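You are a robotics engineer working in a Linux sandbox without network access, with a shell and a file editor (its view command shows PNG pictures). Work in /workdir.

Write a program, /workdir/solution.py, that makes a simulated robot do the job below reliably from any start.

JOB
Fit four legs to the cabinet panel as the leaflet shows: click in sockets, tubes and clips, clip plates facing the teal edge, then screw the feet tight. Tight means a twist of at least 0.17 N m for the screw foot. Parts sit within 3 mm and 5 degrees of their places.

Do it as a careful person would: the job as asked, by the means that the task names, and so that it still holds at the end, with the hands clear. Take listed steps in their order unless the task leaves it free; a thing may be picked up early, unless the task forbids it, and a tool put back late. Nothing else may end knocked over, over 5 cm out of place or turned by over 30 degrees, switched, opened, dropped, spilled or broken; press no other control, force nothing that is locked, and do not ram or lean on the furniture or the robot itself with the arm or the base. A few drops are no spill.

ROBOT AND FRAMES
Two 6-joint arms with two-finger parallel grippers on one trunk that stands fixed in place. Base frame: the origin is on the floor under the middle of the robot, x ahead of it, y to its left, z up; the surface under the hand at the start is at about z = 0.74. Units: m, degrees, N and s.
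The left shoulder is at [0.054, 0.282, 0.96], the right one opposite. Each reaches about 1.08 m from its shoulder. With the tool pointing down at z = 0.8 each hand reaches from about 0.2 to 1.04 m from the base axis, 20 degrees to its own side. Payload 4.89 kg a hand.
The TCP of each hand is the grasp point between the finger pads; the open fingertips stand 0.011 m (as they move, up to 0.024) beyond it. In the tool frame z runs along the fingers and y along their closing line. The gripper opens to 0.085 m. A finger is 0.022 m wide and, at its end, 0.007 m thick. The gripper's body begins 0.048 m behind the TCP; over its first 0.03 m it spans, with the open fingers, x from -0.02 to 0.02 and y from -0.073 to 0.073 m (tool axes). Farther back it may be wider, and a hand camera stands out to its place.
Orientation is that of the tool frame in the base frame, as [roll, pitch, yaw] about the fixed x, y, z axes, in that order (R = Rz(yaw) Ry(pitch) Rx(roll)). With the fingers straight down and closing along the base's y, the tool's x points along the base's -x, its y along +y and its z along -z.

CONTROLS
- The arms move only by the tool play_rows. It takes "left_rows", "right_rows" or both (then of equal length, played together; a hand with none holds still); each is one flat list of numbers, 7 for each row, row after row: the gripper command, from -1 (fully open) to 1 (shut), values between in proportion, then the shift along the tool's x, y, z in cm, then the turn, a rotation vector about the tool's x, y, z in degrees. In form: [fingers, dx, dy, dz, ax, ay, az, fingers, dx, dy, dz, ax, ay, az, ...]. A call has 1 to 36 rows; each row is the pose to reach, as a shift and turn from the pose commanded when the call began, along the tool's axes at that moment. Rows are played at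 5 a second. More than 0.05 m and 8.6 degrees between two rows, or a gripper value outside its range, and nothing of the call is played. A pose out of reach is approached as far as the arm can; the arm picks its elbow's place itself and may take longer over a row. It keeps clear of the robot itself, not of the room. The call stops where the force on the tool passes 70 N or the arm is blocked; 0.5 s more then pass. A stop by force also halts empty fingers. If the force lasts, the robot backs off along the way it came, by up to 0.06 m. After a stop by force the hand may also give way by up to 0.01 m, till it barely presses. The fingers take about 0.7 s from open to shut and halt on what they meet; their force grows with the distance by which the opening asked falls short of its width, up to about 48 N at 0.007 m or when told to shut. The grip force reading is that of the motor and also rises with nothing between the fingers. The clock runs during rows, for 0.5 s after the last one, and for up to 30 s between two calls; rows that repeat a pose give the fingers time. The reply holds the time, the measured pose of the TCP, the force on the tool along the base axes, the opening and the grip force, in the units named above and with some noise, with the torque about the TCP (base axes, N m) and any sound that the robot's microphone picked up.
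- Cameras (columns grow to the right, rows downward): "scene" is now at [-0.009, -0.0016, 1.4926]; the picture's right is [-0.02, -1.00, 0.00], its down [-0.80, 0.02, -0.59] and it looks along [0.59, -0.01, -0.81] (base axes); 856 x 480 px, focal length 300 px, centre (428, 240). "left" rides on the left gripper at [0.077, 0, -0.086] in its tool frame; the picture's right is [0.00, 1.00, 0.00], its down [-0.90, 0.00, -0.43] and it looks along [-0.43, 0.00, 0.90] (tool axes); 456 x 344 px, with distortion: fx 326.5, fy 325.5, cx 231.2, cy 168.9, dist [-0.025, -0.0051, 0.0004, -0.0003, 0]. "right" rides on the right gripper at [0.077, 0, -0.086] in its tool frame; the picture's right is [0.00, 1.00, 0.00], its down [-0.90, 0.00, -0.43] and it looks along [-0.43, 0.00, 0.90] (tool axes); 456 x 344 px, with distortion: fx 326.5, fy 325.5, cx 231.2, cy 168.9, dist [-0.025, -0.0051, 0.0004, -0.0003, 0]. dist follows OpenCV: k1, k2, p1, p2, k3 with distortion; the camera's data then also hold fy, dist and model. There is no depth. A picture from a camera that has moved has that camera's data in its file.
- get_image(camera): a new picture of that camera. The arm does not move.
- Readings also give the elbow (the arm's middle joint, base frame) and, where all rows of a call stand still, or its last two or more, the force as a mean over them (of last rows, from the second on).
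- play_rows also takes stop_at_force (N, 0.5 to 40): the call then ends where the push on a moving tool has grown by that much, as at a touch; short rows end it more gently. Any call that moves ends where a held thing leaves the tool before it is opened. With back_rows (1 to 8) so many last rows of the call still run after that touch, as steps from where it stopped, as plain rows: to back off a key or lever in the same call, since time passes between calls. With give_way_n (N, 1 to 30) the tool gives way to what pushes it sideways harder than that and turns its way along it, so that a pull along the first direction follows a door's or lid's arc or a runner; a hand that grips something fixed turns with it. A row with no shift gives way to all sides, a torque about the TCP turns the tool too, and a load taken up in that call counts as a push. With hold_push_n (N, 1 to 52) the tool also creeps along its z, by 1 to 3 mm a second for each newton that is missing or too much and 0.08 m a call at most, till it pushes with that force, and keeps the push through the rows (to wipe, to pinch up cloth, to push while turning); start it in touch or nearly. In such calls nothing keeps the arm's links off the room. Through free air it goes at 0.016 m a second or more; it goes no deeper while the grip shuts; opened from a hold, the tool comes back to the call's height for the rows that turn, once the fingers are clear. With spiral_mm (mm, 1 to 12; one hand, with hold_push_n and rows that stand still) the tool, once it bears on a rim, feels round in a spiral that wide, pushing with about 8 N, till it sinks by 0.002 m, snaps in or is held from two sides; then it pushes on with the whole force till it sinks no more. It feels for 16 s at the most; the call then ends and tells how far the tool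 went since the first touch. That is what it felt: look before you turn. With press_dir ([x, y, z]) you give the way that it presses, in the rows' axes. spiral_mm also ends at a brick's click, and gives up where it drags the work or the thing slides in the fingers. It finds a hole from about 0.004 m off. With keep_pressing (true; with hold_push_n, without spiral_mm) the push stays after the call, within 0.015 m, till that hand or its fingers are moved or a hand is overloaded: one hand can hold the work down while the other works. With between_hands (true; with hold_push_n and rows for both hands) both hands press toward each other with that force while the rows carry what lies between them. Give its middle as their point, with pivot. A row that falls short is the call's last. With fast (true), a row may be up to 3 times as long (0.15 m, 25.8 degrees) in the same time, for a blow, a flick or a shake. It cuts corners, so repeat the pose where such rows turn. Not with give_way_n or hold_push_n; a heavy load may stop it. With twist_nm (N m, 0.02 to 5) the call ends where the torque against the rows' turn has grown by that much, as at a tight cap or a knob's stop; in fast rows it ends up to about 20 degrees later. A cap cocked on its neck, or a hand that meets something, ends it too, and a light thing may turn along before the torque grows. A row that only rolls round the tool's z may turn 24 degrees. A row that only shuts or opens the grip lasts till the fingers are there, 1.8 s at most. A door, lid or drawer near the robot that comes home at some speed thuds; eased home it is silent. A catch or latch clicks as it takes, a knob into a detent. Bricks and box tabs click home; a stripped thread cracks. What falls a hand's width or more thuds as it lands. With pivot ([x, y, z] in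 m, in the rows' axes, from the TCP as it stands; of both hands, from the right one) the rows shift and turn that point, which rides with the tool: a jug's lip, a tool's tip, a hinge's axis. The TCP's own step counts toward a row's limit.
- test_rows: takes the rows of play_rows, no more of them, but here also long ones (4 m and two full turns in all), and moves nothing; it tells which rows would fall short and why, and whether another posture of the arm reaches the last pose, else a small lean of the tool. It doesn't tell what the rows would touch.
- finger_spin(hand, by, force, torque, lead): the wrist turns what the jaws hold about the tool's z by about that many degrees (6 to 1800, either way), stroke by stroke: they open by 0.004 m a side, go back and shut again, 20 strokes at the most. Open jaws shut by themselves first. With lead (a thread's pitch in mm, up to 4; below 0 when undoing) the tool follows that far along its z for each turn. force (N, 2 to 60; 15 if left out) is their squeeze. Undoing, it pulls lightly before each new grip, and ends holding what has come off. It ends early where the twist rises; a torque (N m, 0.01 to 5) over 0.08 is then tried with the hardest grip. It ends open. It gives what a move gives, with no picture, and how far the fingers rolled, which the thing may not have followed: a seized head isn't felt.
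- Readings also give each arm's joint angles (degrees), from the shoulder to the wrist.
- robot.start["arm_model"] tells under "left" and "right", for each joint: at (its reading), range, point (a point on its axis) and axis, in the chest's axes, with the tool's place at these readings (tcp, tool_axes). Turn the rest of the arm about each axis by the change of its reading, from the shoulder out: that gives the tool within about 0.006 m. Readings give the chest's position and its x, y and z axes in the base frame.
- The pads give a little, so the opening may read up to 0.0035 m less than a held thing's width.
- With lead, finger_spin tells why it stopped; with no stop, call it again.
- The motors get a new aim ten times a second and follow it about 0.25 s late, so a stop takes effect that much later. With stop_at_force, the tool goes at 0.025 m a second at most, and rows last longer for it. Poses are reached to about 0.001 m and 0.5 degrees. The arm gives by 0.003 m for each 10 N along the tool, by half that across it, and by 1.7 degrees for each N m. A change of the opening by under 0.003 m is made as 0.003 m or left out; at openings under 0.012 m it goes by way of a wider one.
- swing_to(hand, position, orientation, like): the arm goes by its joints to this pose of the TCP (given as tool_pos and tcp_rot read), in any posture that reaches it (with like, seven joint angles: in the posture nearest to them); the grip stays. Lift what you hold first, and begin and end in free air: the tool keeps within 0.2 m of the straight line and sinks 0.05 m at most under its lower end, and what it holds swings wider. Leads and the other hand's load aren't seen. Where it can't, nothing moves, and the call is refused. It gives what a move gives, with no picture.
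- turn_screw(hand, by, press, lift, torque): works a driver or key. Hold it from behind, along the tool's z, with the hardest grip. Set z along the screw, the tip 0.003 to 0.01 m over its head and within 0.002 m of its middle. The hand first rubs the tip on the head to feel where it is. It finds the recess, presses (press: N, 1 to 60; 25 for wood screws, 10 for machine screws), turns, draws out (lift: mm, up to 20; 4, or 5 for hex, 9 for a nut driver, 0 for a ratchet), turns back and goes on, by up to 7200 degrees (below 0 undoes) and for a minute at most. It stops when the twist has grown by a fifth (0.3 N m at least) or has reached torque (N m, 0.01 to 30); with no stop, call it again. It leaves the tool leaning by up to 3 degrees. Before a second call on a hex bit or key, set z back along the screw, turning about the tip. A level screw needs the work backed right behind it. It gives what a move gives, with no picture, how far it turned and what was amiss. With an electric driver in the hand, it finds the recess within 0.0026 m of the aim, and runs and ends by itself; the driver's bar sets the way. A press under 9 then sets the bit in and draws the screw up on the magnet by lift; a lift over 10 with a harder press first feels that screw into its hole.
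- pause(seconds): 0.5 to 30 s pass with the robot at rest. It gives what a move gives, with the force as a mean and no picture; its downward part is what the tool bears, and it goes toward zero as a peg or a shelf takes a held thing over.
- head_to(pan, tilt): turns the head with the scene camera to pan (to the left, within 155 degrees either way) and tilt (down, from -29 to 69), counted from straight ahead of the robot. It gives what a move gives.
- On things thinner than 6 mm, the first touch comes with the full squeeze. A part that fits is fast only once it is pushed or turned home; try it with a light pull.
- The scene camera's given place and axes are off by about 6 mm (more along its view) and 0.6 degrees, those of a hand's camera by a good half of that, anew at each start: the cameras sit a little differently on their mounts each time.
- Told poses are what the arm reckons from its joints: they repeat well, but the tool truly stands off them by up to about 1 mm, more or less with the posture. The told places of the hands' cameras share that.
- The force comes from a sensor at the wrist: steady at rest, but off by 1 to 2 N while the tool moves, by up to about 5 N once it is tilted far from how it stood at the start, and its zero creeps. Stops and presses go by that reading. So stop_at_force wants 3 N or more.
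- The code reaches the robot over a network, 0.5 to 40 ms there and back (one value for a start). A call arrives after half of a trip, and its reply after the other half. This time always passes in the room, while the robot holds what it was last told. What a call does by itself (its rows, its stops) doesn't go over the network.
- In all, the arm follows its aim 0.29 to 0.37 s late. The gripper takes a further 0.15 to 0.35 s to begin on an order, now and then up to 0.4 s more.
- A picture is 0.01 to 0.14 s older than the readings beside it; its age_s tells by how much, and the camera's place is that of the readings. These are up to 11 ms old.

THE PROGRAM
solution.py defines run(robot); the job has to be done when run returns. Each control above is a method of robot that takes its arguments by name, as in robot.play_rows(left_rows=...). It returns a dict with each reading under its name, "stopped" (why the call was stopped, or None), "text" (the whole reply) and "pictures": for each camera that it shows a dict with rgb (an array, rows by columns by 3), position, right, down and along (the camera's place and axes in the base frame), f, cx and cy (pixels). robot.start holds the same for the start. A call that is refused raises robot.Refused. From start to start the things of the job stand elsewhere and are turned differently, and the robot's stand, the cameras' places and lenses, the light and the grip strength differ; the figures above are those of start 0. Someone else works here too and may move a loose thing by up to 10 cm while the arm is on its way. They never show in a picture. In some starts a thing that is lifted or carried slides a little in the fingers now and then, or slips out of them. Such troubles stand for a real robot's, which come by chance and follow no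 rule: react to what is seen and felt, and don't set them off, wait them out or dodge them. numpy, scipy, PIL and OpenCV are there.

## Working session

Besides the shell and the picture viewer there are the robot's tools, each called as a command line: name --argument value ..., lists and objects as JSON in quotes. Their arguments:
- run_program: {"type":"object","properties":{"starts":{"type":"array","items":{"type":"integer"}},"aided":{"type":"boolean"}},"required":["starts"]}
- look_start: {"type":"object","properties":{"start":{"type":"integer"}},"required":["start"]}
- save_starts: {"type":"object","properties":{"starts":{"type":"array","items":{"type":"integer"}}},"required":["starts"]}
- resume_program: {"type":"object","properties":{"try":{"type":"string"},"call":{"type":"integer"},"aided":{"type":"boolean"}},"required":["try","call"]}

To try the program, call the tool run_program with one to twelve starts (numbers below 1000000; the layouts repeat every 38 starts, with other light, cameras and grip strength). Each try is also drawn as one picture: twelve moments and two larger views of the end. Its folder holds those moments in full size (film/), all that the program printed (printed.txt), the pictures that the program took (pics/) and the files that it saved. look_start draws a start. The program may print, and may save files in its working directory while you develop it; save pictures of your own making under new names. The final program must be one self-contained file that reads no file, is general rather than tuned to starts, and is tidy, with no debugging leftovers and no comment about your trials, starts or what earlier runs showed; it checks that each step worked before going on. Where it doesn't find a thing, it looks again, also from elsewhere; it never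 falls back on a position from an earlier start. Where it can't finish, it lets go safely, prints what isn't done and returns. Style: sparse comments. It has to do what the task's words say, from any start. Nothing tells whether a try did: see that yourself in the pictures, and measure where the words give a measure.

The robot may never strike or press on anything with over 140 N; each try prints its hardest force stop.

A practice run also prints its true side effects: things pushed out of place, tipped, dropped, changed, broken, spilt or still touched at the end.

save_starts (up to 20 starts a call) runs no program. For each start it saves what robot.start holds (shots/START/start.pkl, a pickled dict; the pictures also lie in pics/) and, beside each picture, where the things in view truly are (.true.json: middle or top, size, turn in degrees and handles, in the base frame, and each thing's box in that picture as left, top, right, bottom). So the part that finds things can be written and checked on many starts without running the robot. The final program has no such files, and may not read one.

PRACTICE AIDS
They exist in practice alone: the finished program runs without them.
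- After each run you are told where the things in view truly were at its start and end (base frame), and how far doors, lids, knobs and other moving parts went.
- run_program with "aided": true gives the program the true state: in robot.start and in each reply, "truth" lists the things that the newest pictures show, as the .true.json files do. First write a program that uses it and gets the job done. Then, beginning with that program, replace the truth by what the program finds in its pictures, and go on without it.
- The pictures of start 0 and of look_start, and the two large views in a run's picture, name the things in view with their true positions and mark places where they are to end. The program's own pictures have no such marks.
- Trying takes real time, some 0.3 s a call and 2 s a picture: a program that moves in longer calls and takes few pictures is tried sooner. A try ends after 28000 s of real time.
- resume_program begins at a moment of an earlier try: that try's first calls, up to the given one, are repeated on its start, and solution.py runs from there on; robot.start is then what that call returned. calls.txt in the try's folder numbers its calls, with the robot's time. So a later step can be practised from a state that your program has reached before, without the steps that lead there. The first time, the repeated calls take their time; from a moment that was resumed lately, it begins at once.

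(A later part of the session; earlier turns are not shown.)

View /workdir/tmp/m.png

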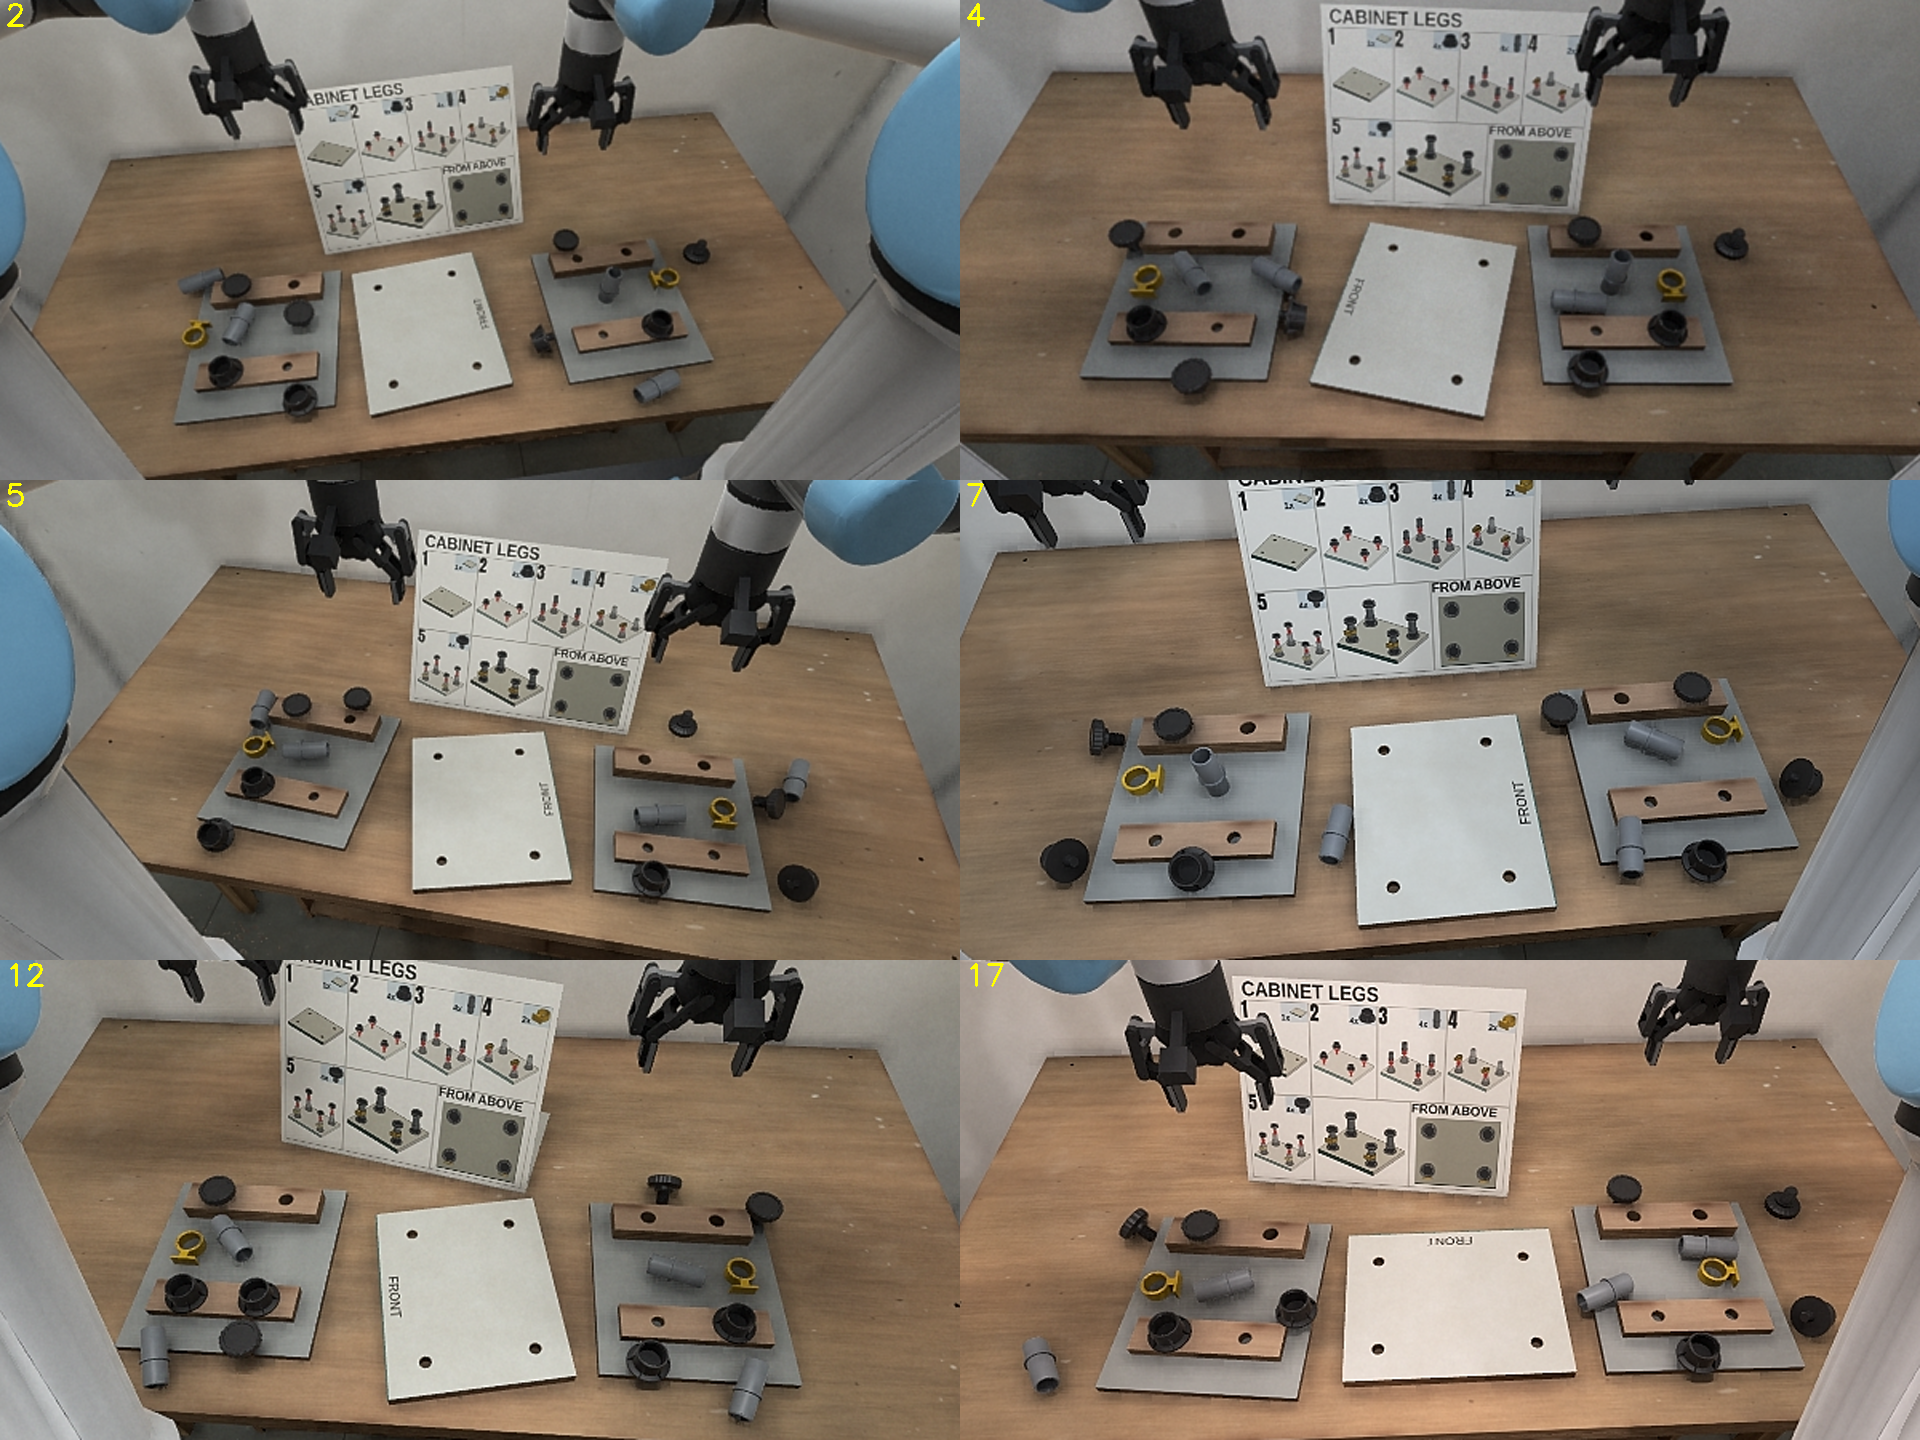

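```bash
cd /workdir; cat > lib0.py <<'E'
import numpy as np, cv2, pickle, os
from scipy.spatial.transform import Rotation as Rot
def rpy(a): return Rot.from_euler('xyz',a,degrees=True).as_matrix()
def torpy(R): return Rot.from_matrix(R).as_euler('xyz',degrees=True)
def rv(v): return Rot.from_rotvec(v,degrees=True).as_matrix()
def Rz(a): return rv([0,0,a])
def Ry(a): return rv([0,a,0])
def Rx(a): return rv([a,0,0])
DOWN=rpy([180,0,180])
class Bot:
    def __init__(s,robot):
        s.r=robot; s.last=robot.start; s.g={'left':-1,'right':-1}
    def pose(s,h): return np.array(s.last[h+'_tool_pos']),rpy(s.last[h+'_tcp_rot'])
    def call(s,name,**k):
        s.last=getattr(s.r,name)(**k); return s.last
    def grip(s,h,w,n=3):
        s.g[h]=float(np.clip(1-2*w/0.085,-1,1))
        return s.call('play_rows',**{h+'_rows':[s.g[h],0,0,0,0,0,0]*n})
    def move(s,h,p,R=None,step=0.04,ast=8,hold=0,**k):
        while True:
            p0,R0=s.pose(h)
            if R is None: R=R0
            d=R0.T@(np.array(p)-p0); w=Rot.from_matrix(R0.T@R).as_rotvec(degrees=True)
            n=max(1,int(np.ceil(max(np.linalg.norm(d)/step,np.linalg.norm(w)/ast))))
            rows=[]
            for i in list(range(1,min(n,36-hold)+1))+[min(n,36-hold)]*hold:
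                rows+=[s.g[h],*(d*100*i/n),*(w*i/n)]
            r=s.call('play_rows',**{h+'_rows':[float(x) for x in rows]},**k)
            if n<=36-hold or r['stopped']: return r
    def pic(s,c):
        return s.call('get_image',camera=c)['pictures'][c]
    def look(s,h,tgt,dist,R):
        al=R@np.array([-0.431,0,0.902]); p=np.array(tgt)-al*dist-R@np.array([0.077,0,-0.086])
        return s.move(h,p,R)
E
cat > solution.py <<'E'
import sys,os,time
print(os.getcwd(), os.listdir('.'))
sys.path.insert(0,'/workdir')
from lib0 import *
def run(robot):
    b=Bot(robot)
    print([k for k in dir(robot) if k[0]!='_'])
    r=b.move('left',[0.5,0.26,1.05],DOWN); print(r['text'], r.keys(), r['pictures'].keys())
    R=Ry(-35)@DOWN
    b.look('left',[0.80,0.05,0.87],0.30,R); b.pic('left'); print(b.last['text'])
    for y in (0.13,0.05,-0.03):
      for z in (0.93,0.83):
        b.look('left',[0.80,y,z],0.2,R); b.pic('left'); print(b.last['text'])
E
```

```text
(no output)
```

run_program --starts '[0]' --aided true

```text
start 0: the program crashed; ended at 3 s after 3 calls; force stops 0; side effects: none; picture: runs/004_start0/film.png
truly, at the start (base frame, m): cabinet bottom panel middle [0.549, -0.005, 0.749], turned -89.0 degrees; leg socket middle [0.391, 0.206, 0.771], turned -111.0 degrees; leg tube middle [0.58, 0.2, 0.77], turned 38.0 degrees; screw foot middle [0.625, 0.287, 0.775], turned -81.0 degrees; plinth clip middle [0.512, 0.399, 0.761], turned 99.0 degrees; leg socket middle [0.36, -0.361, 0.759], turned -160.0 degrees; leg tube middle [0.493, -0.235, 0.77], turned 38.0 degrees; screw foot middle [0.538, -0.46, 0.758], turned 93.0 degrees; plinth clip middle [0.53, -0.357, 0.761], turned 54.0 degrees; leg socket middle [0.441, 0.359, 0.773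], turned -81.0 degrees; leg tube middle [0.513, 0.323, 0.77], turned 92.0 degrees; screw foot middle [0.609, 0.386, 0.775], turned -81.0 degrees; leg socket middle [0.446, -0.36, 0.773], turned -88.0 degrees; leg tube middle [0.528, -0.292, 0.79], turned -88.0 degrees; screw foot middle [0.739, -0.36, 0.761], turned 10.0 degrees; parts board middle [0.518, 0.321, 0.758], turned -81.0 degrees
truly, at the end (base frame, m): cabinet bottom panel middle [0.549, -0.005, 0.749], turned -89.0 degrees; leg socket middle [0.391, 0.206, 0.771], turned -111.0 degrees; leg tube middle [0.58, 0.2, 0.77], turned 38.0 degrees; screw foot middle [0.625, 0.287, 0.775], turned -81.0 degrees; plinth clip middle [0.512, 0.399, 0.761], turned 99.0 degrees; leg socket middle [0.36, -0.361, 0.759], turned -160.0 degrees; leg tube middle [0.493, -0.235, 0.77], turned 38.0 degrees; screw foot middle [0.538, -0.46, 0.758], turned 93.0 degrees; plinth clip middle [0.53, -0.357, 0.761], turned 54.0 degrees; leg socket middle [0.441, 0.359, 0.773], turned -81.0 degrees; leg tube middle [0.513, 0.323, 0.77], turned 92.0 degrees; screw foot middle [0.609, 0.386, 0.775], turned -81.0 degrees; leg socket middle [0.446, -0.36, 0.773], turned -88.0 degrees; leg tube middle [0.528, -0.292, 0.79], turned -88.0 degrees; screw foot middle [0.739, -0.36, 0.761], turned 10.0 degrees; leaflet middle [0.836, 0.058, 0.873], turned -91.0 degrees
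/workdir/runs/004_start0 ['.link', 'solution.py', 'printed.txt', 'pics']
['Refused', 'start']
clock: 1.3
left_tool_pos: [0.5, 0.2606, 1.0499]
left_tcp_rot: [180.0, 0.2, 180.0]
left_ft_force: [0.1, 0.5, 0.0]
left_wrist_torque: [-0.04, 0.02, 0.0]
left_opening: 0.0852
left_gripper_force: 0.1
left_joint angles: [3.3, -4.5, 0.0, 108.1, 103.8, 90.0, 3.3]
left_elbow: [0.026, 0.4148, 1.3841]
right_tool_pos: [0.6084, -0.2293, 1.0871]
right_tcp_rot: [180.0, -0.1, -180.0]
right_ft_force: [0.4, -0.2, 0.1]
right_wrist_torque: [0.05, 0.04, 0.01]
right_opening: 0.0852
right_gripper_force: 0.0
right_joint angles: [5.9, 10.3, 0.0, 86.8, 97.1, 90.0, 5.8]
right_elbow: [0.135, -0.4049, 1.3782]
left joints allow a turn about the tool's z of: [170.0, -170.0]
chest position: [0.0, -0.0, 0.96]
chest axes: [[1.0, 0.0001, -0.0001], [-0.0001, 1.0, 0.0], [0.0001, 0.0, 1.0]]
head pan, tilt: [-1.2, 53.6] dict_keys(['stopped', 'text', 'clock', 'left_tool_pos', 'left_tcp_rot', 'left_ft_force', 'left_wrist_torque', 'left_opening', 'left_gripper_force', 'left_joint angles', 'left_elbow', 'right_tool_pos', 'right_tcp_rot', 'right_ft_force', 'right_wrist_torque', 'right_opening', 'right_gripper_force', 'right_joint angles', 'right_elbow', "left joints allow a turn about the tool's z of", 'chest position', 'chest axes', 'head pan, tilt', 'truth', 'pictures']) dict_keys([])
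taken
Traceback (most recent call last):
  File "solution.py", line 13, in run
    b.look('left',[0.80,y,z],0.2,R); b.pic('left'); print(b.last['text'])
    ~~~~~~^^^^^^^^^^^^^^^^^^^^^^^^^
  File "/workdir/lib0.py", line 34, in look
    return s.move(h,p,R)
           ~~~~~~^^^^^^^
  File "/workdir/lib0.py", line 21, in move
    p0,R0=s.pose(h)
          ~~~~~~^^^
  File "/workdir/lib0.py", line 13, in pose
    def pose(s,h): return np.array(s.last[h+'_tool_pos']),rpy(s.last[h+'_tcp_rot'])
                                   ~~~~~~^^^^^^^^^^^^^^^
KeyError: 'left_tool_pos'
```

```bash
cd /workdir; sed -i "s/return s.call('get_image',camera=c)\['pictures'\]\[c\]/r=s.r.get_image(camera=c); s.lastpic=r; return r['pictures'][c]/" lib0.py
cat > solution.py <<'E'
import sys,os,time
sys.path.insert(0,'/workdir')
from lib0 import *
def run(robot):
    b=Bot(robot)
    r=b.move('left',[0.5,0.26,1.05],DOWN)
    R=Ry(-35)@DOWN
    b.look('left',[0.80,0.05,0.87],0.30,R); b.pic('left'); print(b.lastpic.keys()); print(b.lastpic['truth'])
    for y in (0.14,0.05,-0.04):
      for z in (0.93,0.83):
        b.look('left',[0.82,y,z],0.19,R); b.pic('left')
E
```

```text
(no output)
```

run_program --starts '[0]' --aided true

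```text
start 0: the program ran to its end; ended at 12 s after 15 calls; force stops 0; side effects: none; picture: runs/005_start0/film.png
truly, at the start (base frame, m): cabinet bottom panel middle [0.549, -0.005, 0.749], turned -89.0 degrees; leg socket middle [0.391, 0.206, 0.771], turned -111.0 degrees; leg tube middle [0.58, 0.2, 0.77], turned 38.0 degrees; screw foot middle [0.625, 0.287, 0.775], turned -81.0 degrees; plinth clip middle [0.512, 0.399, 0.761], turned 99.0 degrees; leg socket middle [0.36, -0.361, 0.759], turned -160.0 degrees; leg tube middle [0.493, -0.235, 0.77], turned 38.0 degrees; screw foot middle [0.538, -0.46, 0.758], turned 93.0 degrees; plinth clip middle [0.53, -0.357, 0.761], turned 54.0 degrees; leg socket middle [0.441, 0.359, 0.773], turned -81.0 degrees; leg tube middle [0.513, 0.323, 0.77], turned 92.0 degrees; screw foot middle [0.609, 0.386, 0.775], turned -81.0 degrees; leg socket middle [0.446, -0.36, 0.773], turned -88.0 degrees; leg tube middle [0.528, -0.292, 0.79], turned -88.0 degrees; screw foot middle [0.739, -0.36, 0.761], turned 10.0 degrees; parts board middle [0.518, 0.321, 0.758], turned -81.0 degrees
truly, at the end (base frame, m): cabinet bottom panel middle [0.549, -0.005, 0.749], turned -89.0 degrees; leg socket middle [0.391, 0.206, 0.771], turned -111.0 degrees; leg tube middle [0.58, 0.2, 0.77], turned 38.0 degrees; leg socket middle [0.36, -0.361, 0.759], turned -160.0 degrees; leg tube middle [0.493, -0.235, 0.77], turned 38.0 degrees; screw foot middle [0.538, -0.46, 0.758], turned 93.0 degrees; plinth clip middle [0.53, -0.357, 0.761], turned 54.0 degrees; leg socket middle [0.446, -0.36, 0.773], turned -88.0 degrees; leg tube middle [0.528, -0.292, 0.79], turned -88.0 degrees; screw foot middle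 [0.739, -0.36, 0.761], turned 10.0 degrees; leaflet middle [0.836, 0.058, 0.873], turned -91.0 degrees; parts board middle [0.514, -0.308, 0.758], turned -88.0 degrees
dict_keys(['stopped', 'text', 'taken', 'truth', 'pictures'])
[{'name': 'cabinet bottom panel', 'centre': [0.549, -0.005, 0.749], 'size': [0.3, 0.242, 0.018], 'yaw': -89.0, 'tilt': 0, 'foot_top_z': [0.74, 0.758]}, {'name': 'leg socket', 'centre': [0.391, 0.206, 0.771], 'size': [0.056, 0.056, 0.038], 'yaw': -111.0, 'tilt': 0, 'foot_top_z': [0.752, 0.79]}, {'name': 'leg tube', 'centre': [0.58, 0.2, 0.77], 'size': [0.036, 0.036, 0.076], 'yaw': 38.0, 'tilt': 90, 'foot_top_z': [0.752, 0.788]}, {'name': 'screw foot', 'centre': [0.625, 0.287, 0.775], 'size': [0.052, 0.052, 0.042], 'yaw': -81.0, 'tilt': 0, 'foot_top_z': [0.754, 0.796]}, {'name': 'plinth clip', 'centre': [0.512, 0.399, 0.761], 'size': [0.039, 0.05, 0.018], 'yaw': 99.0, 'tilt': 0, 'foot_top_z': [0.752, 0.77]}, {'name': 'leg socket', 'centre': [0.36, -0.361, 0.759], 'size': [0.056, 0.056, 0.038], 'yaw': -160.0, 'tilt': 0, 'foot_top_z': [0.74, 0.778]}, {'name': 'leg tube', 'centre': [0.493, -0.235, 0.77], 'size': [0.036, 0.036, 0.076], 'yaw': 38.0, 'tilt': 90, 'foot_top_z': [0.752, 0.788]}, {'name': 'screw foot', 'centre': [0.538, -0.46, 0.758], 'size': [0.052, 0.052, 0.042], 'yaw': 93.0, 'tilt': 59, 'foot_top_z': [0.717, 0.798]}, {'name': 'plinth clip', 'centre': [0.53, -0.357, 0.761], 'size': [0.039, 0.05, 0.018], 'yaw': 54.0, 'tilt': 0, 'foot_top_z': [0.752, 0.77]}, {'name': 'leg socket', 'centre': [0.441, 0.359, 0.773], 'size': [0.056, 0.056, 0.038], 'yaw': -81.0, 'tilt': 0, 'foot_top_z': [0.754, 0.792]}, {'name': 'leg tube', 'centre': [0.513, 0.323, 0.77], 'size': [0.036, 0.036, 0.076], 'yaw': 92.0, 'tilt': 90, 'foot_top_z': [0.752, 0.788]}, {'name':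 'screw foot', 'centre': [0.609, 0.386, 0.775], 'size': [0.052, 0.052, 0.042], 'yaw': -81.0, 'tilt': 0, 'foot_top_z': [0.754, 0.796]}, {'name': 'leg socket', 'centre': [0.446, -0.36, 0.773], 'size': [0.056, 0.056, 0.038], 'yaw': -88.0, 'tilt': 0, 'foot_top_z': [0.754, 0.792]}, {'name': 'leg tube', 'centre': [0.528, -0.292, 0.79], 'size': [0.036, 0.036, 0.076], 'yaw': -88.0, 'tilt': 0, 'foot_top_z': [0.752, 0.828]}, {'name': 'screw foot', 'centre': [0.739, -0.36, 0.761], 'size': [0.052, 0.052, 0.042], 'yaw': 10.0, 'tilt': 180, 'foot_top_z': [0.74, 0.782]}, {'name': 'leaflet', 'centre': [0.836, 0.058, 0.873], 'size': [0.42, 0.193, 0.265], 'yaw': -91.0, 'tilt': 0, 'foot_top_z': [0.74, 1.005]}]
```

```bash
cd /workdir; ls runs/005_start0 runs/005_start0/pics; cat > tmp/grid.py <<'E'
import cv2,numpy as np,sys,glob
def grid(files,cols=3,sc=1.4,out='tmp/m.png'):
    ims=[]
    for f in files:
        im=cv2.imread(f) if isinstance(f,str) else f
        im=cv2.resize(im,None,fx=sc,fy=sc,interpolation=cv2.INTER_CUBIC)
        if isinstance(f,str): cv2.putText(im,f.split('/')[-1],(5,15),0,0.5,(0,255,255),1)
        ims.append(im)
    H=max(i.shape[0] for i in ims);W=max(i.shape[1] for i in ims)
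    ims=[cv2.copyMakeBorder(i,0,H-i.shape[0],0,W-i.shape[1],0) for i in ims]
    while len(ims)%cols: ims.append(ims[0]*0)
    cv2.imwrite(out,np.vstack([np.hstack(ims[i:i+cols]) for i in range(0,len(ims),cols)]))
if __name__=='__main__':
    grid(sys.argv[3:],int(sys.argv[1]),float(sys.argv[2]))
E
python3 tmp/grid.py 3 1.4 $(ls runs/005_start0/pics/*left.png | tail -6)
```

```text
runs/005_start0:
calls.txt
film
film.png
pics
printed.txt
solution.py

runs/005_start0/pics:
000_left.json
000_left.png
000_right.json
000_right.png
000_scene.json
000_scene.png
003_left.json
003_left.png
005_left.json
005_left.png
008_left.json
008_left.png
010_left.json
010_left.png
012_left.json
012_left.png
014_left.json
014_left.png
017_left.json
017_left.png
```

View /workdir/tmp/m.png

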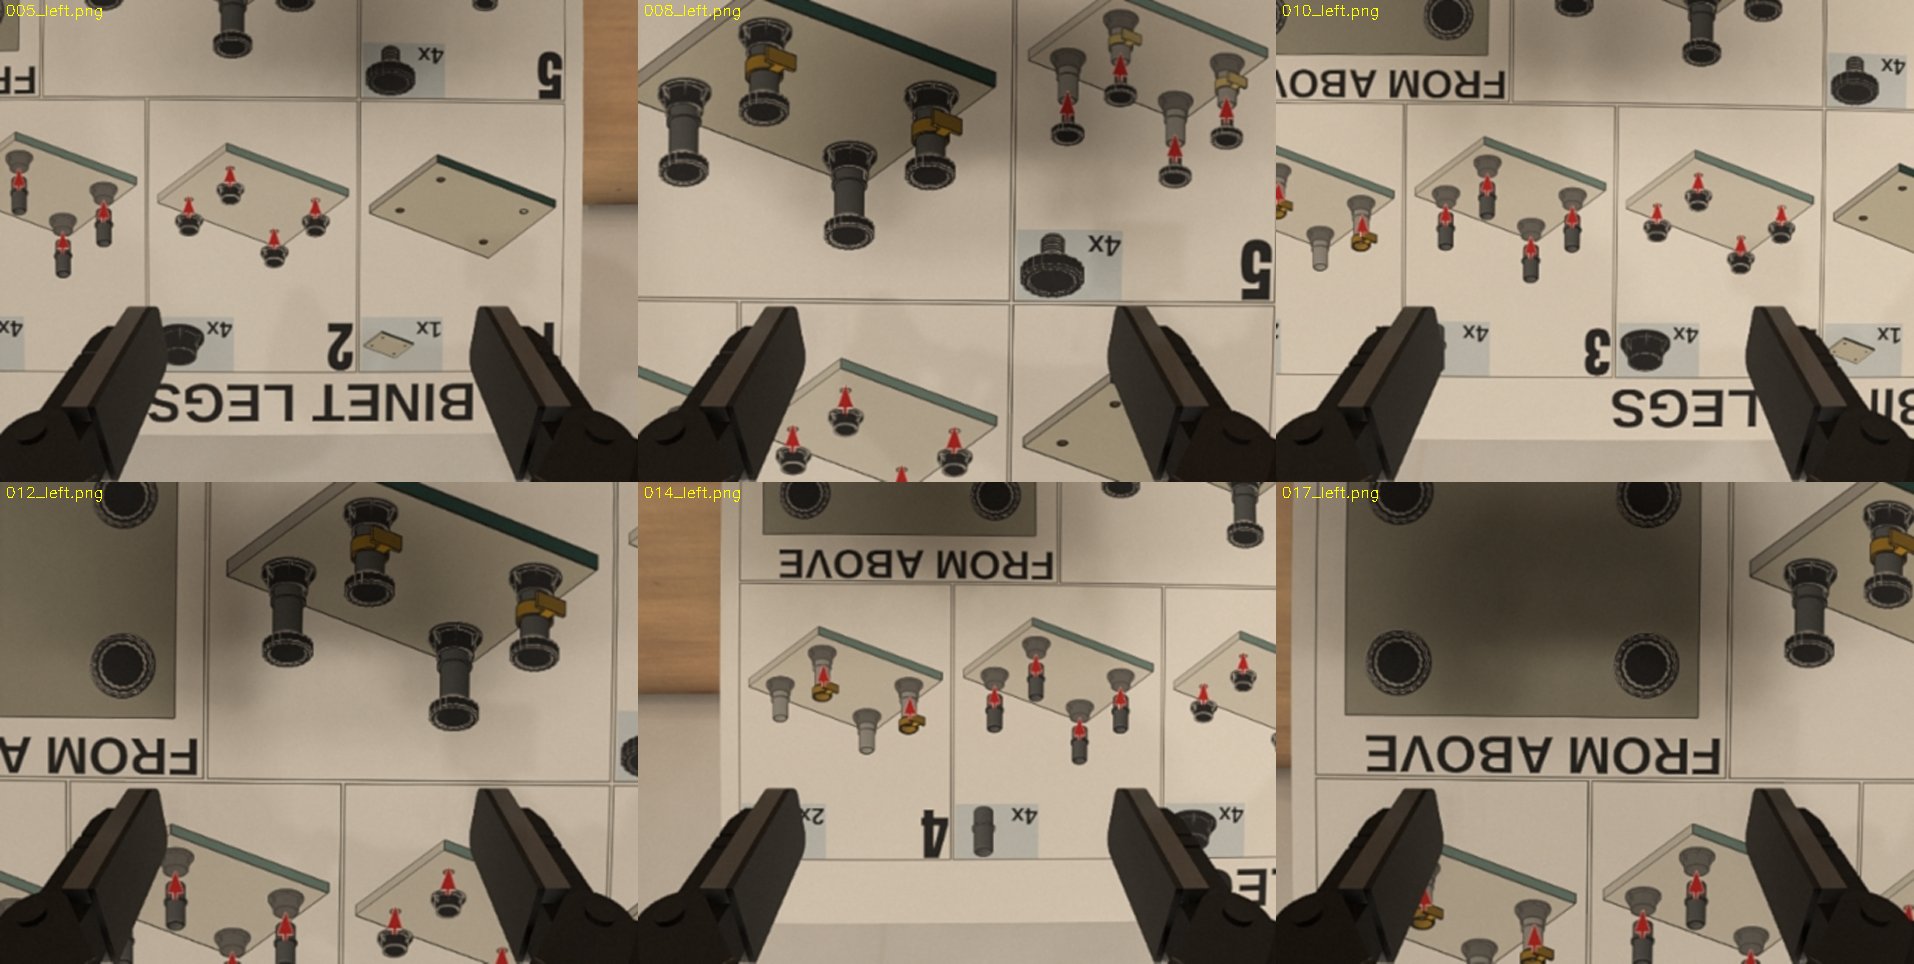

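```bash
cd /workdir; cat > solution.py <<'E'
import sys,os,time
sys.path.insert(0,'/workdir')
from lib0 import *
def run(robot):
    b=Bot(robot)
    def shot(h,p,d,tilt=25,yaw=0):
        R=Rz(yaw)@Ry(tilt)@DOWN
        b.look(h,p,d,R); b.pic(h)
        print(h,p,b.last['stopped'],b.last[h+'_tool_pos'])
    shot('left',[0.391,0.206,0.771],0.17)
    shot('left',[0.391,0.206,0.771],0.21,-25)
    shot('left',[0.58,0.2,0.77],0.17)
    shot('left',[0.513,0.323,0.77],0.17)
    shot('left',[0.512,0.399,0.761],0.17)
    shot('left',[0.512,0.399,0.761],0.21,-20)
    shot('left',[0.625,0.287,0.775],0.17)
    b.move('left',[0.5,0.26,1.0],DOWN)
    shot('left',[0.47,0.10,0.758],0.17)
    shot('left',[0.43,0.10,0.758],0.22,-25)
    b.move('left',[0.5,0.36,1.0],DOWN)
    shot('right',[0.739,-0.36,0.761],0.17)
    shot('right',[0.739,-0.36,0.761],0.22,-35)
    b.move('right',[0.6,-0.4,1.0],DOWN)
    shot('right',[0.538,-0.46,0.758],0.17)
    b.move('right',[0.5,-0.4,1.0],DOWN)
    shot('right',[0.528,-0.292,0.79],0.20)
    shot('right',[0.528,-0.292,0.79],0.24,-30)
    shot('right',[0.36,-0.361,0.759],0.22,-40)
E
```

```text
(no output)
```

run_program --starts '[0]'

```text
start 0: the program ran to its end; ended at 36 s after 34 calls; force stops 0; side effects: none; picture: runs/006_start0/film.png
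truly, at the start (base frame, m): cabinet bottom panel middle [0.549, -0.005, 0.749], turned -89.0 degrees; leg socket middle [0.391, 0.206, 0.771], turned -111.0 degrees; leg tube middle [0.58, 0.2, 0.77], turned 38.0 degrees; screw foot middle [0.625, 0.287, 0.775], turned -81.0 degrees; plinth clip middle [0.512, 0.399, 0.761], turned 99.0 degrees; leg socket middle [0.36, -0.361, 0.759], turned -160.0 degrees; leg tube middle [0.493, -0.235, 0.77], turned 38.0 degrees; screw foot middle [0.538, -0.46, 0.758], turned 93.0 degrees; plinth clip middle [0.53, -0.357, 0.761], turned 54.0 degrees; leg socket middle [0.441, 0.359, 0.773], turned -81.0 degrees; leg tube middle [0.513, 0.323, 0.77], turned 92.0 degrees; screw foot middle [0.609, 0.386, 0.775], turned -81.0 degrees; leg socket middle [0.446, -0.36, 0.773], turned -88.0 degrees; leg tube middle [0.528, -0.292, 0.79], turned -88.0 degrees; screw foot middle [0.739, -0.36, 0.761], turned 10.0 degrees; parts board middle [0.518, 0.321, 0.758], turned -81.0 degrees
truly, at the end (base frame, m): cabinet bottom panel middle [0.549, -0.005, 0.749], turned -89.0 degrees; leg socket middle [0.391, 0.206, 0.771], turned -111.0 degrees; leg tube middle [0.58, 0.2, 0.77], turned 38.0 degrees; screw foot middle [0.625, 0.287, 0.775], turned -81.0 degrees; plinth clip middle [0.512, 0.399, 0.761], turned 99.0 degrees; leg socket middle [0.36, -0.361, 0.759], turned -160.0 degrees; leg tube middle [0.493, -0.235, 0.77], turned 38.0 degrees; screw foot middle [0.538, -0.46, 0.758], turned 93.0 degrees; plinth clip middle [0.53, -0.357, 0.761], turned 54.0 degrees; leg socket middle [0.441, 0.359, 0.773], turned -81.0 degrees; leg tube middle [0.513, 0.323, 0.77], turned 92.0 degrees; screw foot middle [0.609, 0.386, 0.775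], turned -81.0 degrees; leg socket middle [0.446, -0.36, 0.773], turned -88.0 degrees; leg tube middle [0.528, -0.292, 0.79], turned -88.0 degrees; screw foot middle [0.739, -0.36, 0.761], turned 10.0 degrees; parts board middle [0.514, -0.308, 0.758], turned -88.0 degrees
left [0.391, 0.206, 0.771] None [0.4224, 0.2058, 0.8301]
left [0.391, 0.206, 0.771] None [0.3358, 0.206, 0.8594]
left [0.58, 0.2, 0.77] None [0.6111, 0.1988, 0.8292]
left [0.513, 0.323, 0.77] None [0.5455, 0.3236, 0.8298]
left [0.512, 0.399, 0.761] None [0.544, 0.399, 0.8203]
left [0.512, 0.399, 0.761] None [0.4646, 0.3989, 0.8542]
left [0.625, 0.287, 0.775] None [0.6563, 0.286, 0.8325]
left [0.47, 0.1, 0.758] None [0.5014, 0.1, 0.8165]
left [0.43, 0.1, 0.758] None [0.3658, 0.1005, 0.853]
right [0.739, -0.36, 0.761] None [0.7704, -0.3594, 0.8205]
right [0.739, -0.36, 0.761] None [0.6593, -0.361, 0.8431]
right [0.538, -0.46, 0.758] None [0.5696, -0.4592, 0.8176]
right [0.528, -0.292, 0.79] None [0.5587, -0.2906, 0.88]
right [0.528, -0.292, 0.79] None [0.4404, -0.2925, 0.8898]
right [0.36, -0.361, 0.759] None [0.4141, -0.3038, 0.8806]
```

```bash
cd /workdir; python3 - <<'E'
import sys,glob,cv2
sys.path.insert(0,'tmp')
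from grid import grid
fs=[f for f in sorted(glob.glob('runs/006_start0/pics/*.png')) if '000_' not in f]
print(fs)
ims=[]
for f in fs:
    im=cv2.imread(f)[60:290,115:345]
    im=(255*(im/255.)**0.6).astype('uint8')
    ims.append(im)
grid(ims,5,1.7)
E
```

```text
['runs/006_start0/pics/002_left.png', 'runs/006_start0/pics/004_left.png', 'runs/006_start0/pics/007_left.png', 'runs/006_start0/pics/009_left.png', 'runs/006_start0/pics/011_left.png', 'runs/006_start0/pics/013_left.png', 'runs/006_start0/pics/016_left.png', 'runs/006_start0/pics/019_left.png', 'runs/006_start0/pics/022_left.png', 'runs/006_start0/pics/025_right.png', 'runs/006_start0/pics/028_right.png', 'runs/006_start0/pics/031_right.png', 'runs/006_start0/pics/035_right.png', 'runs/006_start0/pics/037_right.png', 'runs/006_start0/pics/039_right.png']
```

View /workdir/tmp/m.png

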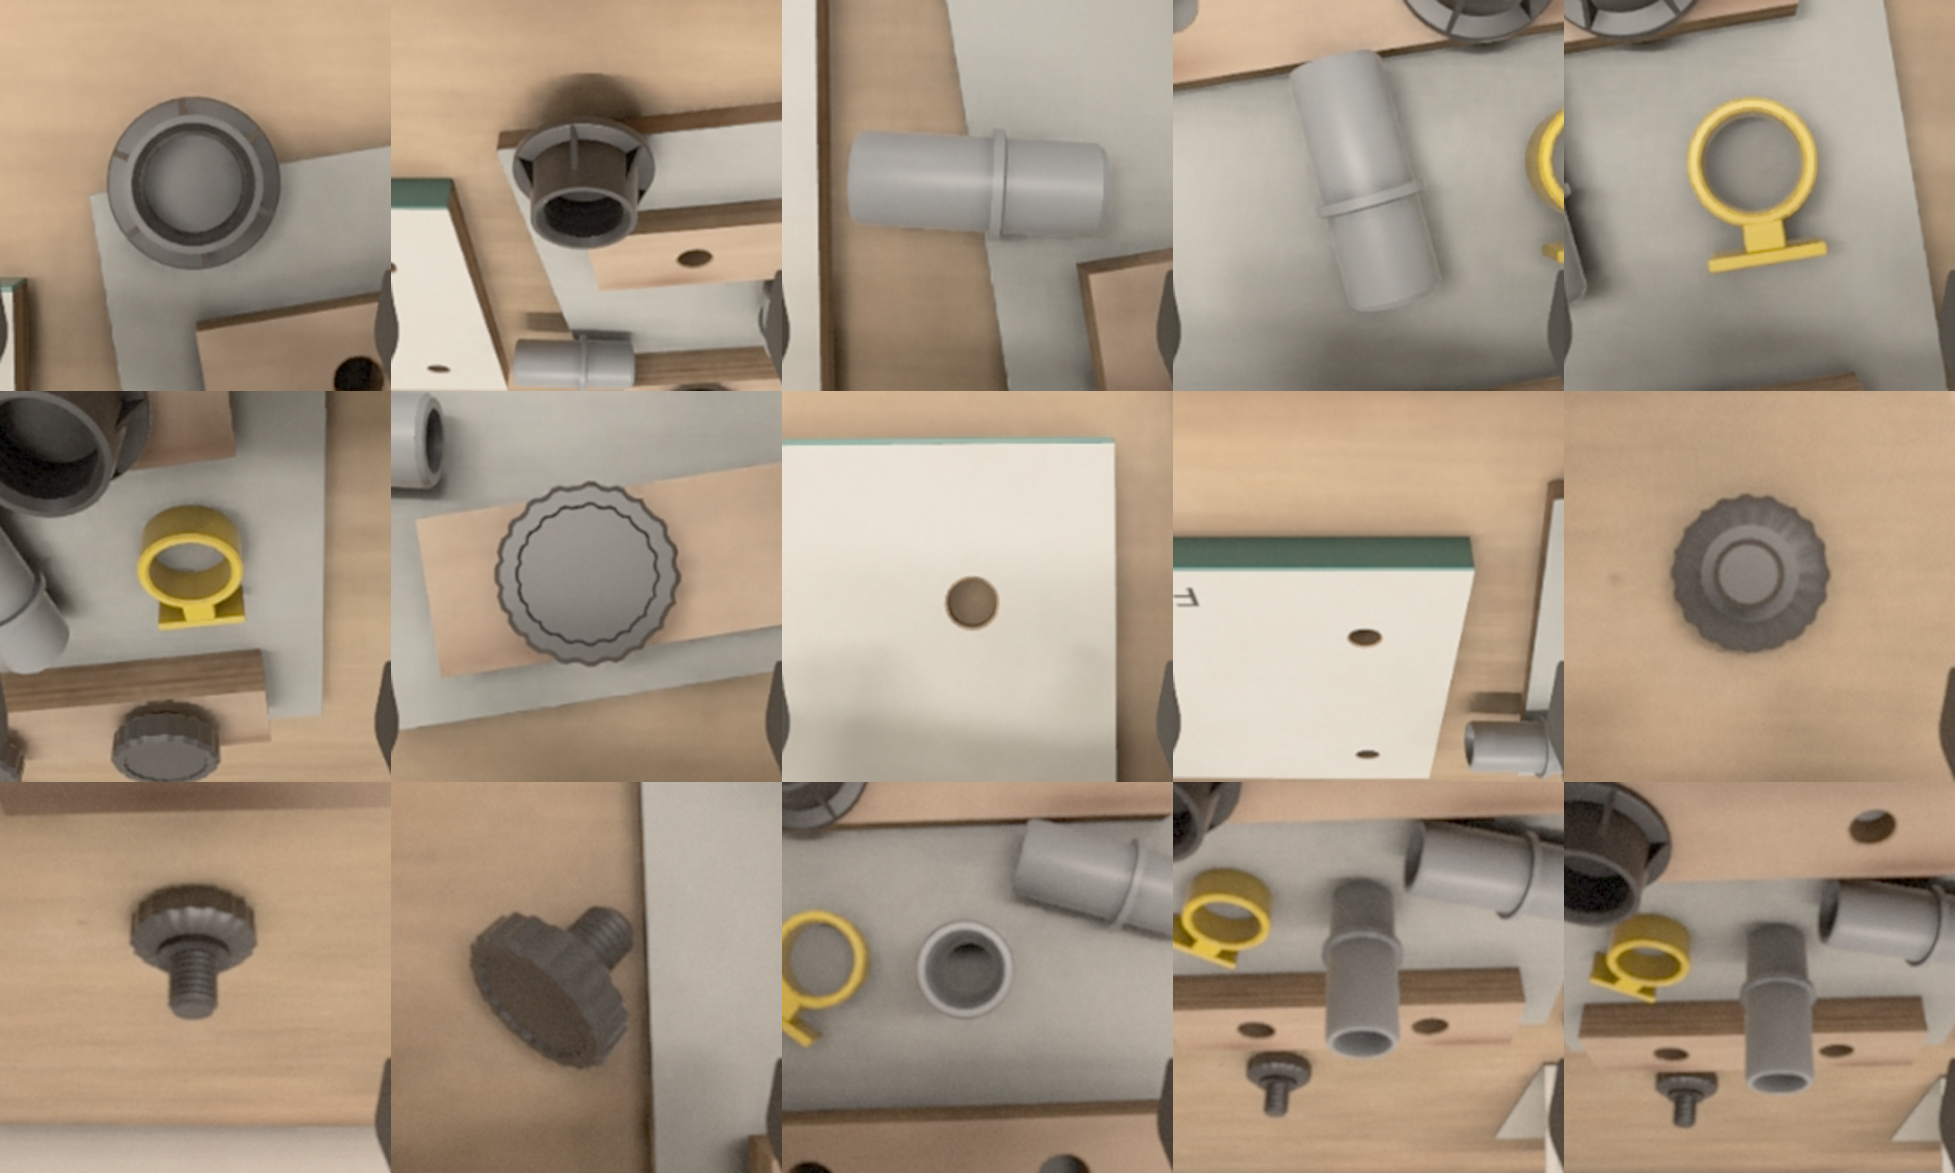

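```bash
cd /workdir; cat > solution.py <<'E'
import sys,os,time
sys.path.insert(0,'/workdir')
from lib0 import *
def run(robot):
    b=Bot(robot)
    def st(h,t=''): 
        r=b.last; print(t,r['clock'],r[h+'_tool_pos'],r[h+'_tcp_rot'],r[h+'_ft_force'],r[h+'_opening'],r[h+'_gripper_force'],r['stopped'])
    b.move('left',[0.45,0.2,1.0],DOWN); st('left','mv')
    for i in range(3): b.call('pause',seconds=0.5); st('left')
    for i in range(3): b.move('left',[0.45,0.2,1.0],DOWN); st('left','corr')
    b.move('left',[0.45,0.1,1.0],DOWN,hold=3); st('left','mv')
    for i in range(2): b.call('pause',seconds=0.5); st('left')
    for i in range(3): b.move('left',[0.45,0.1,1.0],DOWN); st('left','corr')
    # right camera looks along +y at the left gripper
    def aim(h,tgt,al,dist,up):
        al=np.array(al,float); al/=np.linalg.norm(al)
        dn=np.array(up,float); dn-=al*(dn@al); dn/=np.linalg.norm(dn)
        rt=np.cross(dn,al)
        C=np.array([[0,1,0],[-0.902,0,-0.431],[-0.431,0,0.902]]); C[1]/=np.linalg.norm(C[1]); C[2]/=np.linalg.norm(C[2])
        R=np.array([rt,dn,al]).T@C
        b.look(h,tgt,dist,R)
    aim('right',[0.45,0.1,1.05],[0,1,0],0.33,[0,0,1]); st('right'); print(b.last['text'])
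    b.pic('right'); b.pic('left')
    for w in (0.06,0.04,0.02,0.0):
        b.grip('left',w); st('left','w%.3f'%w); b.pic('right'); b.pic('left')
    b.move('left',[0.45,0.1,1.0],Rz(90)@DOWN); st('left')
    for w in (0.0,0.02,0.04,0.06,0.085):
        b.grip('left',w); st('left','w%.3f'%w); b.pic('right')
    b.pic('scene')
E
```

```text
(no output)
```

run_program --starts '[0]'

```text
start 0: the program ran to its end; ended at 35 s after 40 calls; force stops 0; side effects: none; picture: runs/007_start0/film.png
truly, at the start (base frame, m): cabinet bottom panel middle [0.549, -0.005, 0.749], turned -89.0 degrees; leg socket middle [0.391, 0.206, 0.771], turned -111.0 degrees; leg tube middle [0.58, 0.2, 0.77], turned 38.0 degrees; screw foot middle [0.625, 0.287, 0.775], turned -81.0 degrees; plinth clip middle [0.512, 0.399, 0.761], turned 99.0 degrees; leg socket middle [0.36, -0.361, 0.759], turned -160.0 degrees; leg tube middle [0.493, -0.235, 0.77], turned 38.0 degrees; screw foot middle [0.538, -0.46, 0.758], turned 93.0 degrees; plinth clip middle [0.53, -0.357, 0.761], turned 54.0 degrees; leg socket middle [0.441, 0.359, 0.773], turned -81.0 degrees; leg tube middle [0.513, 0.323, 0.77], turned 92.0 degrees; screw foot middle [0.609, 0.386, 0.775], turned -81.0 degrees; leg socket middle [0.446, -0.36, 0.773], turned -88.0 degrees; leg tube middle [0.528, -0.292, 0.79], turned -88.0 degrees; screw foot middle [0.739, -0.36, 0.761], turned 10.0 degrees; parts board middle [0.518, 0.321, 0.758], turned -81.0 degrees
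truly, at the end (base frame, m): cabinet bottom panel middle [0.549, -0.005, 0.749], turned -89.0 degrees; leg socket middle [0.391, 0.206, 0.771], turned -111.0 degrees; leg tube middle [0.58, 0.2, 0.77], turned 38.0 degrees; screw foot middle [0.625, 0.287, 0.775], turned -81.0 degrees; plinth clip middle [0.512, 0.399, 0.761], turned 99.0 degrees; leg socket middle [0.36, -0.361, 0.759], turned -160.0 degrees; leg tube middle [0.493, -0.235, 0.77], turned 38.0 degrees; screw foot middle [0.538, -0.46, 0.758], turned 93.0 degrees; plinth clip middle [0.53, -0.357, 0.761], turned 54.0 degrees; leg socket middle [0.441, 0.359, 0.773], turned -81.0 degrees; leg tube middle [0.513, 0.323, 0.77], turned 92.0 degrees; screw foot middle [0.609, 0.386, 0.775], turned -81.0 degrees; leg socket middle [0.446, -0.36, 0.773], turned -88.0 degrees; leg tube middle [0.528, -0.292, 0.79], turned -88.0 degrees; screw foot middle [0.739, -0.36, 0.761], turned 10.0 degrees; parts board middle [0.518, 0.321, 0.758], turned -81.0 degrees
0.0, 0.0, 180.0] [0.2, 0.8, 0.2] 0.0852 0.1 None
corr 6.4 [0.4501, 0.1994, 0.9995] [180.0, 0.0, 180.0] [-0.1, 0.5, -0.2] 0.0852 0.1 None
corr 7.2 [0.4502, 0.2003, 1.0007] [180.0, 0.0, 180.0] [-0.2, 0.0, -0.3] 0.0852 0.0 None
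mv 9.0 [0.4491, 0.0999, 1.0003] [180.0, 0.0, 180.0] [-0.3, 1.3, 0.5] 0.0852 0.0 None
 10.1 [0.4492, 0.1, 1.0003] [180.0, 0.0, 180.0] [-0.2, 1.3, 0.2] 0.0852 0.0 None
 11.1 [0.4492, 0.1, 1.0003] [180.0, 0.0, 180.0] [0.0, 1.0, 0.4] 0.0852 0.3 None
corr 11.9 [0.4502, 0.0998, 1.0001] [180.0, 0.0, 180.0] [-0.3, 1.2, 0.6] 0.0852 0.1 None
corr 12.8 [0.4502, 0.0998, 1.0001] [180.0, 0.0, 180.0] [-0.2, 0.8, 0.6] 0.0852 0.0 None
corr 13.6 [0.4501, 0.0999, 0.999] [180.0, 0.0, 180.0] [-0.3, 0.5, 0.7] 0.0852 0.1 None
 17.0 [0.4497, -0.1191, 1.0826] [179.8, 64.7, -90.4] [1.0, -0.1, 0.2] 0.0852 0.0 None
clock: 17.0
left_tool_pos: [0.4503, 0.0999, 0.999]
left_tcp_rot: [180.0, 0.0, 180.0]
left_ft_force: [-0.1, 0.1, 0.4]
left_wrist_torque: [-0.01, -0.02, 0.0]
left_opening: 0.0852
left_gripper_force: 0.0
left_joint angles: [24.0, 2.9, 0.0, 108.5, 111.5, 90.0, 24.0]
left_elbow: [0.0768, 0.4049, 1.384]
right_tool_pos: [0.4497, -0.1191, 1.0826]
right_tcp_rot: [179.8, 64.7, -90.4]
right_ft_force: [1.0, -0.1, 0.2]
right_wrist_torque: [-0.08, 0.05, 0.17]
right_opening: 0.0852
right_gripper_force: 0.0
right_joint angles: [-7.8, -10.5, 0.0, 125.4, 99.1, 26.4, -107.3]
right_elbow: [-0.0159, -0.4018, 1.378]
right joints allow a turn about the tool's z of: [280.0, -60.0]
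chest position: [0.0, -0.0, 0.96]
chest axes: [[1.0, 0.0, -0.0001], [0.0, 1.0, 0.0], [0.0001, 0.0, 1.0]]
head pan, tilt: [-1.2, 53.6]
w0.060 18.7 [0.4502, 0.0999, 0.999] [180.0, 0.0, 180.0] [-0.1, 0.3, 0.2] 0.0604 0.0 None
w0.040 20.4 [0.4503, 0.0999, 0.999] [180.0, 0.0, 180.0] [0.0, 0.2, 0.3] 0.0404 0.1 None
w0.020 22.1 [0.4502, 0.0999, 0.999] [180.0, 0.0, 180.0] [-0.2, 0.6, 0.1] 0.0204 0.2 None
w0.000 23.8 [0.4503, 0.0999, 0.999] [180.0, 0.0, 180.0] [-0.2, 0.6, 0.3] 0.0 34.1 None
 26.9 [0.4495, 0.1004, 1.0003] [180.0, 0.1, -89.8] [0.0, 0.3, 0.4] 0.0 35.0 None
w0.000 28.1 [0.4494, 0.1004, 1.0003] [-180.0, 0.1, -90.0] [-0.2, 0.5, 0.1] 0.0 35.3 None
w0.020 29.8 [0.4494, 0.1004, 1.0003] [-180.0, 0.1, -90.0] [-0.1, 0.8, 0.0] 0.02 0.0 None
w0.040 31.6 [0.4494, 0.1004, 1.0003] [-180.0, 0.1, -90.0] [-0.2, 0.8, 0.1] 0.04 0.0 None
w0.060 33.5 [0.4494, 0.1004, 1.0003] [-180.0, 0.1, -90.0] [-0.2, 0.7, 0.2] 0.06 0.0 None
w0.085 35.4 [0.4494, 0.1004, 1.0003] [-180.0, 0.1, -90.0] [0.0, 0.5, 0.2] 0.0848 0.0 None
```

```bash
cd /workdir; head -8 runs/007_start0/printed.txt; cat runs/007_start0/calls.txt | head -5; python3 - <<'E'
import sys,glob,cv2
sys.path.insert(0,'tmp')
from grid import grid
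fs=[f for f in sorted(glob.glob('runs/007_start0/pics/*.png')) if '000_' not in f and 'scene' not in f]
print(fs)
R=[f for f in fs if 'right' in f]; L=[f for f in fs if 'left' in f]
g=lambda f:(255*(cv2.imread(f)/255.)**0.6).astype('uint8')
grid([g(R[i])[::-1,::-1] for i in (0,4,5,7,9)]+[g(L[i]) for i in (0,2,3,4)],3,1.3)
E
```

```text
mv 1.6 [0.4497, 0.2002, 0.9995] [179.9, 0.1, 180.0] [0.1, 0.7, 0.2] 0.0852 0.2 None
 2.7 [0.45, 0.2003, 0.9998] [180.0, 0.0, 180.0] [0.1, 0.7, 0.2] 0.0852 0.1 None
 3.7 [0.45, 0.2003, 0.9998] [180.0, 0.0, 180.0] [0.1, 1.0, -0.1] 0.0852 0.0 None
 4.7 [0.45, 0.2003, 0.9998] [180.0, 0.0, 180.0] [0.2, 0.9, 0.0] 0.0852 0.1 None
corr 5.6 [0.45, 0.2003, 0.9998] [180.0, 0.0, 180.0] [0.2, 0.8, 0.2] 0.0852 0.1 None
corr 6.4 [0.4501, 0.1994, 0.9995] [180.0, 0.0, 180.0] [-0.1, 0.5, -0.2] 0.0852 0.1 None
corr 7.2 [0.4502, 0.2003, 1.0007] [180.0, 0.0, 180.0] [-0.2, 0.0, -0.3] 0.0852 0.0 None
mv 9.0 [0.4491, 0.0999, 1.0003] [180.0, 0.0, 180.0] [-0.3, 1.3, 0.5] 0.0852 0.0 None
1 1.6 s play_rows
2 2.7 s pause
3 3.7 s pause
4 4.7 s pause
5 5.6 s play_rows
['runs/007_start0/pics/018_right.png', 'runs/007_start0/pics/019_left.png', 'runs/007_start0/pics/021_right.png', 'runs/007_start0/pics/022_left.png', 'runs/007_start0/pics/024_right.png', 'runs/007_start0/pics/025_left.png', 'runs/007_start0/pics/028_right.png', 'runs/007_start0/pics/029_left.png', 'runs/007_start0/pics/031_right.png', 'runs/007_start0/pics/032_left.png', 'runs/007_start0/pics/036_right.png', 'runs/007_start0/pics/038_right.png', 'runs/007_start0/pics/040_right.png', 'runs/007_start0/pics/043_right.png', 'runs/007_start0/pics/045_right.png']
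```

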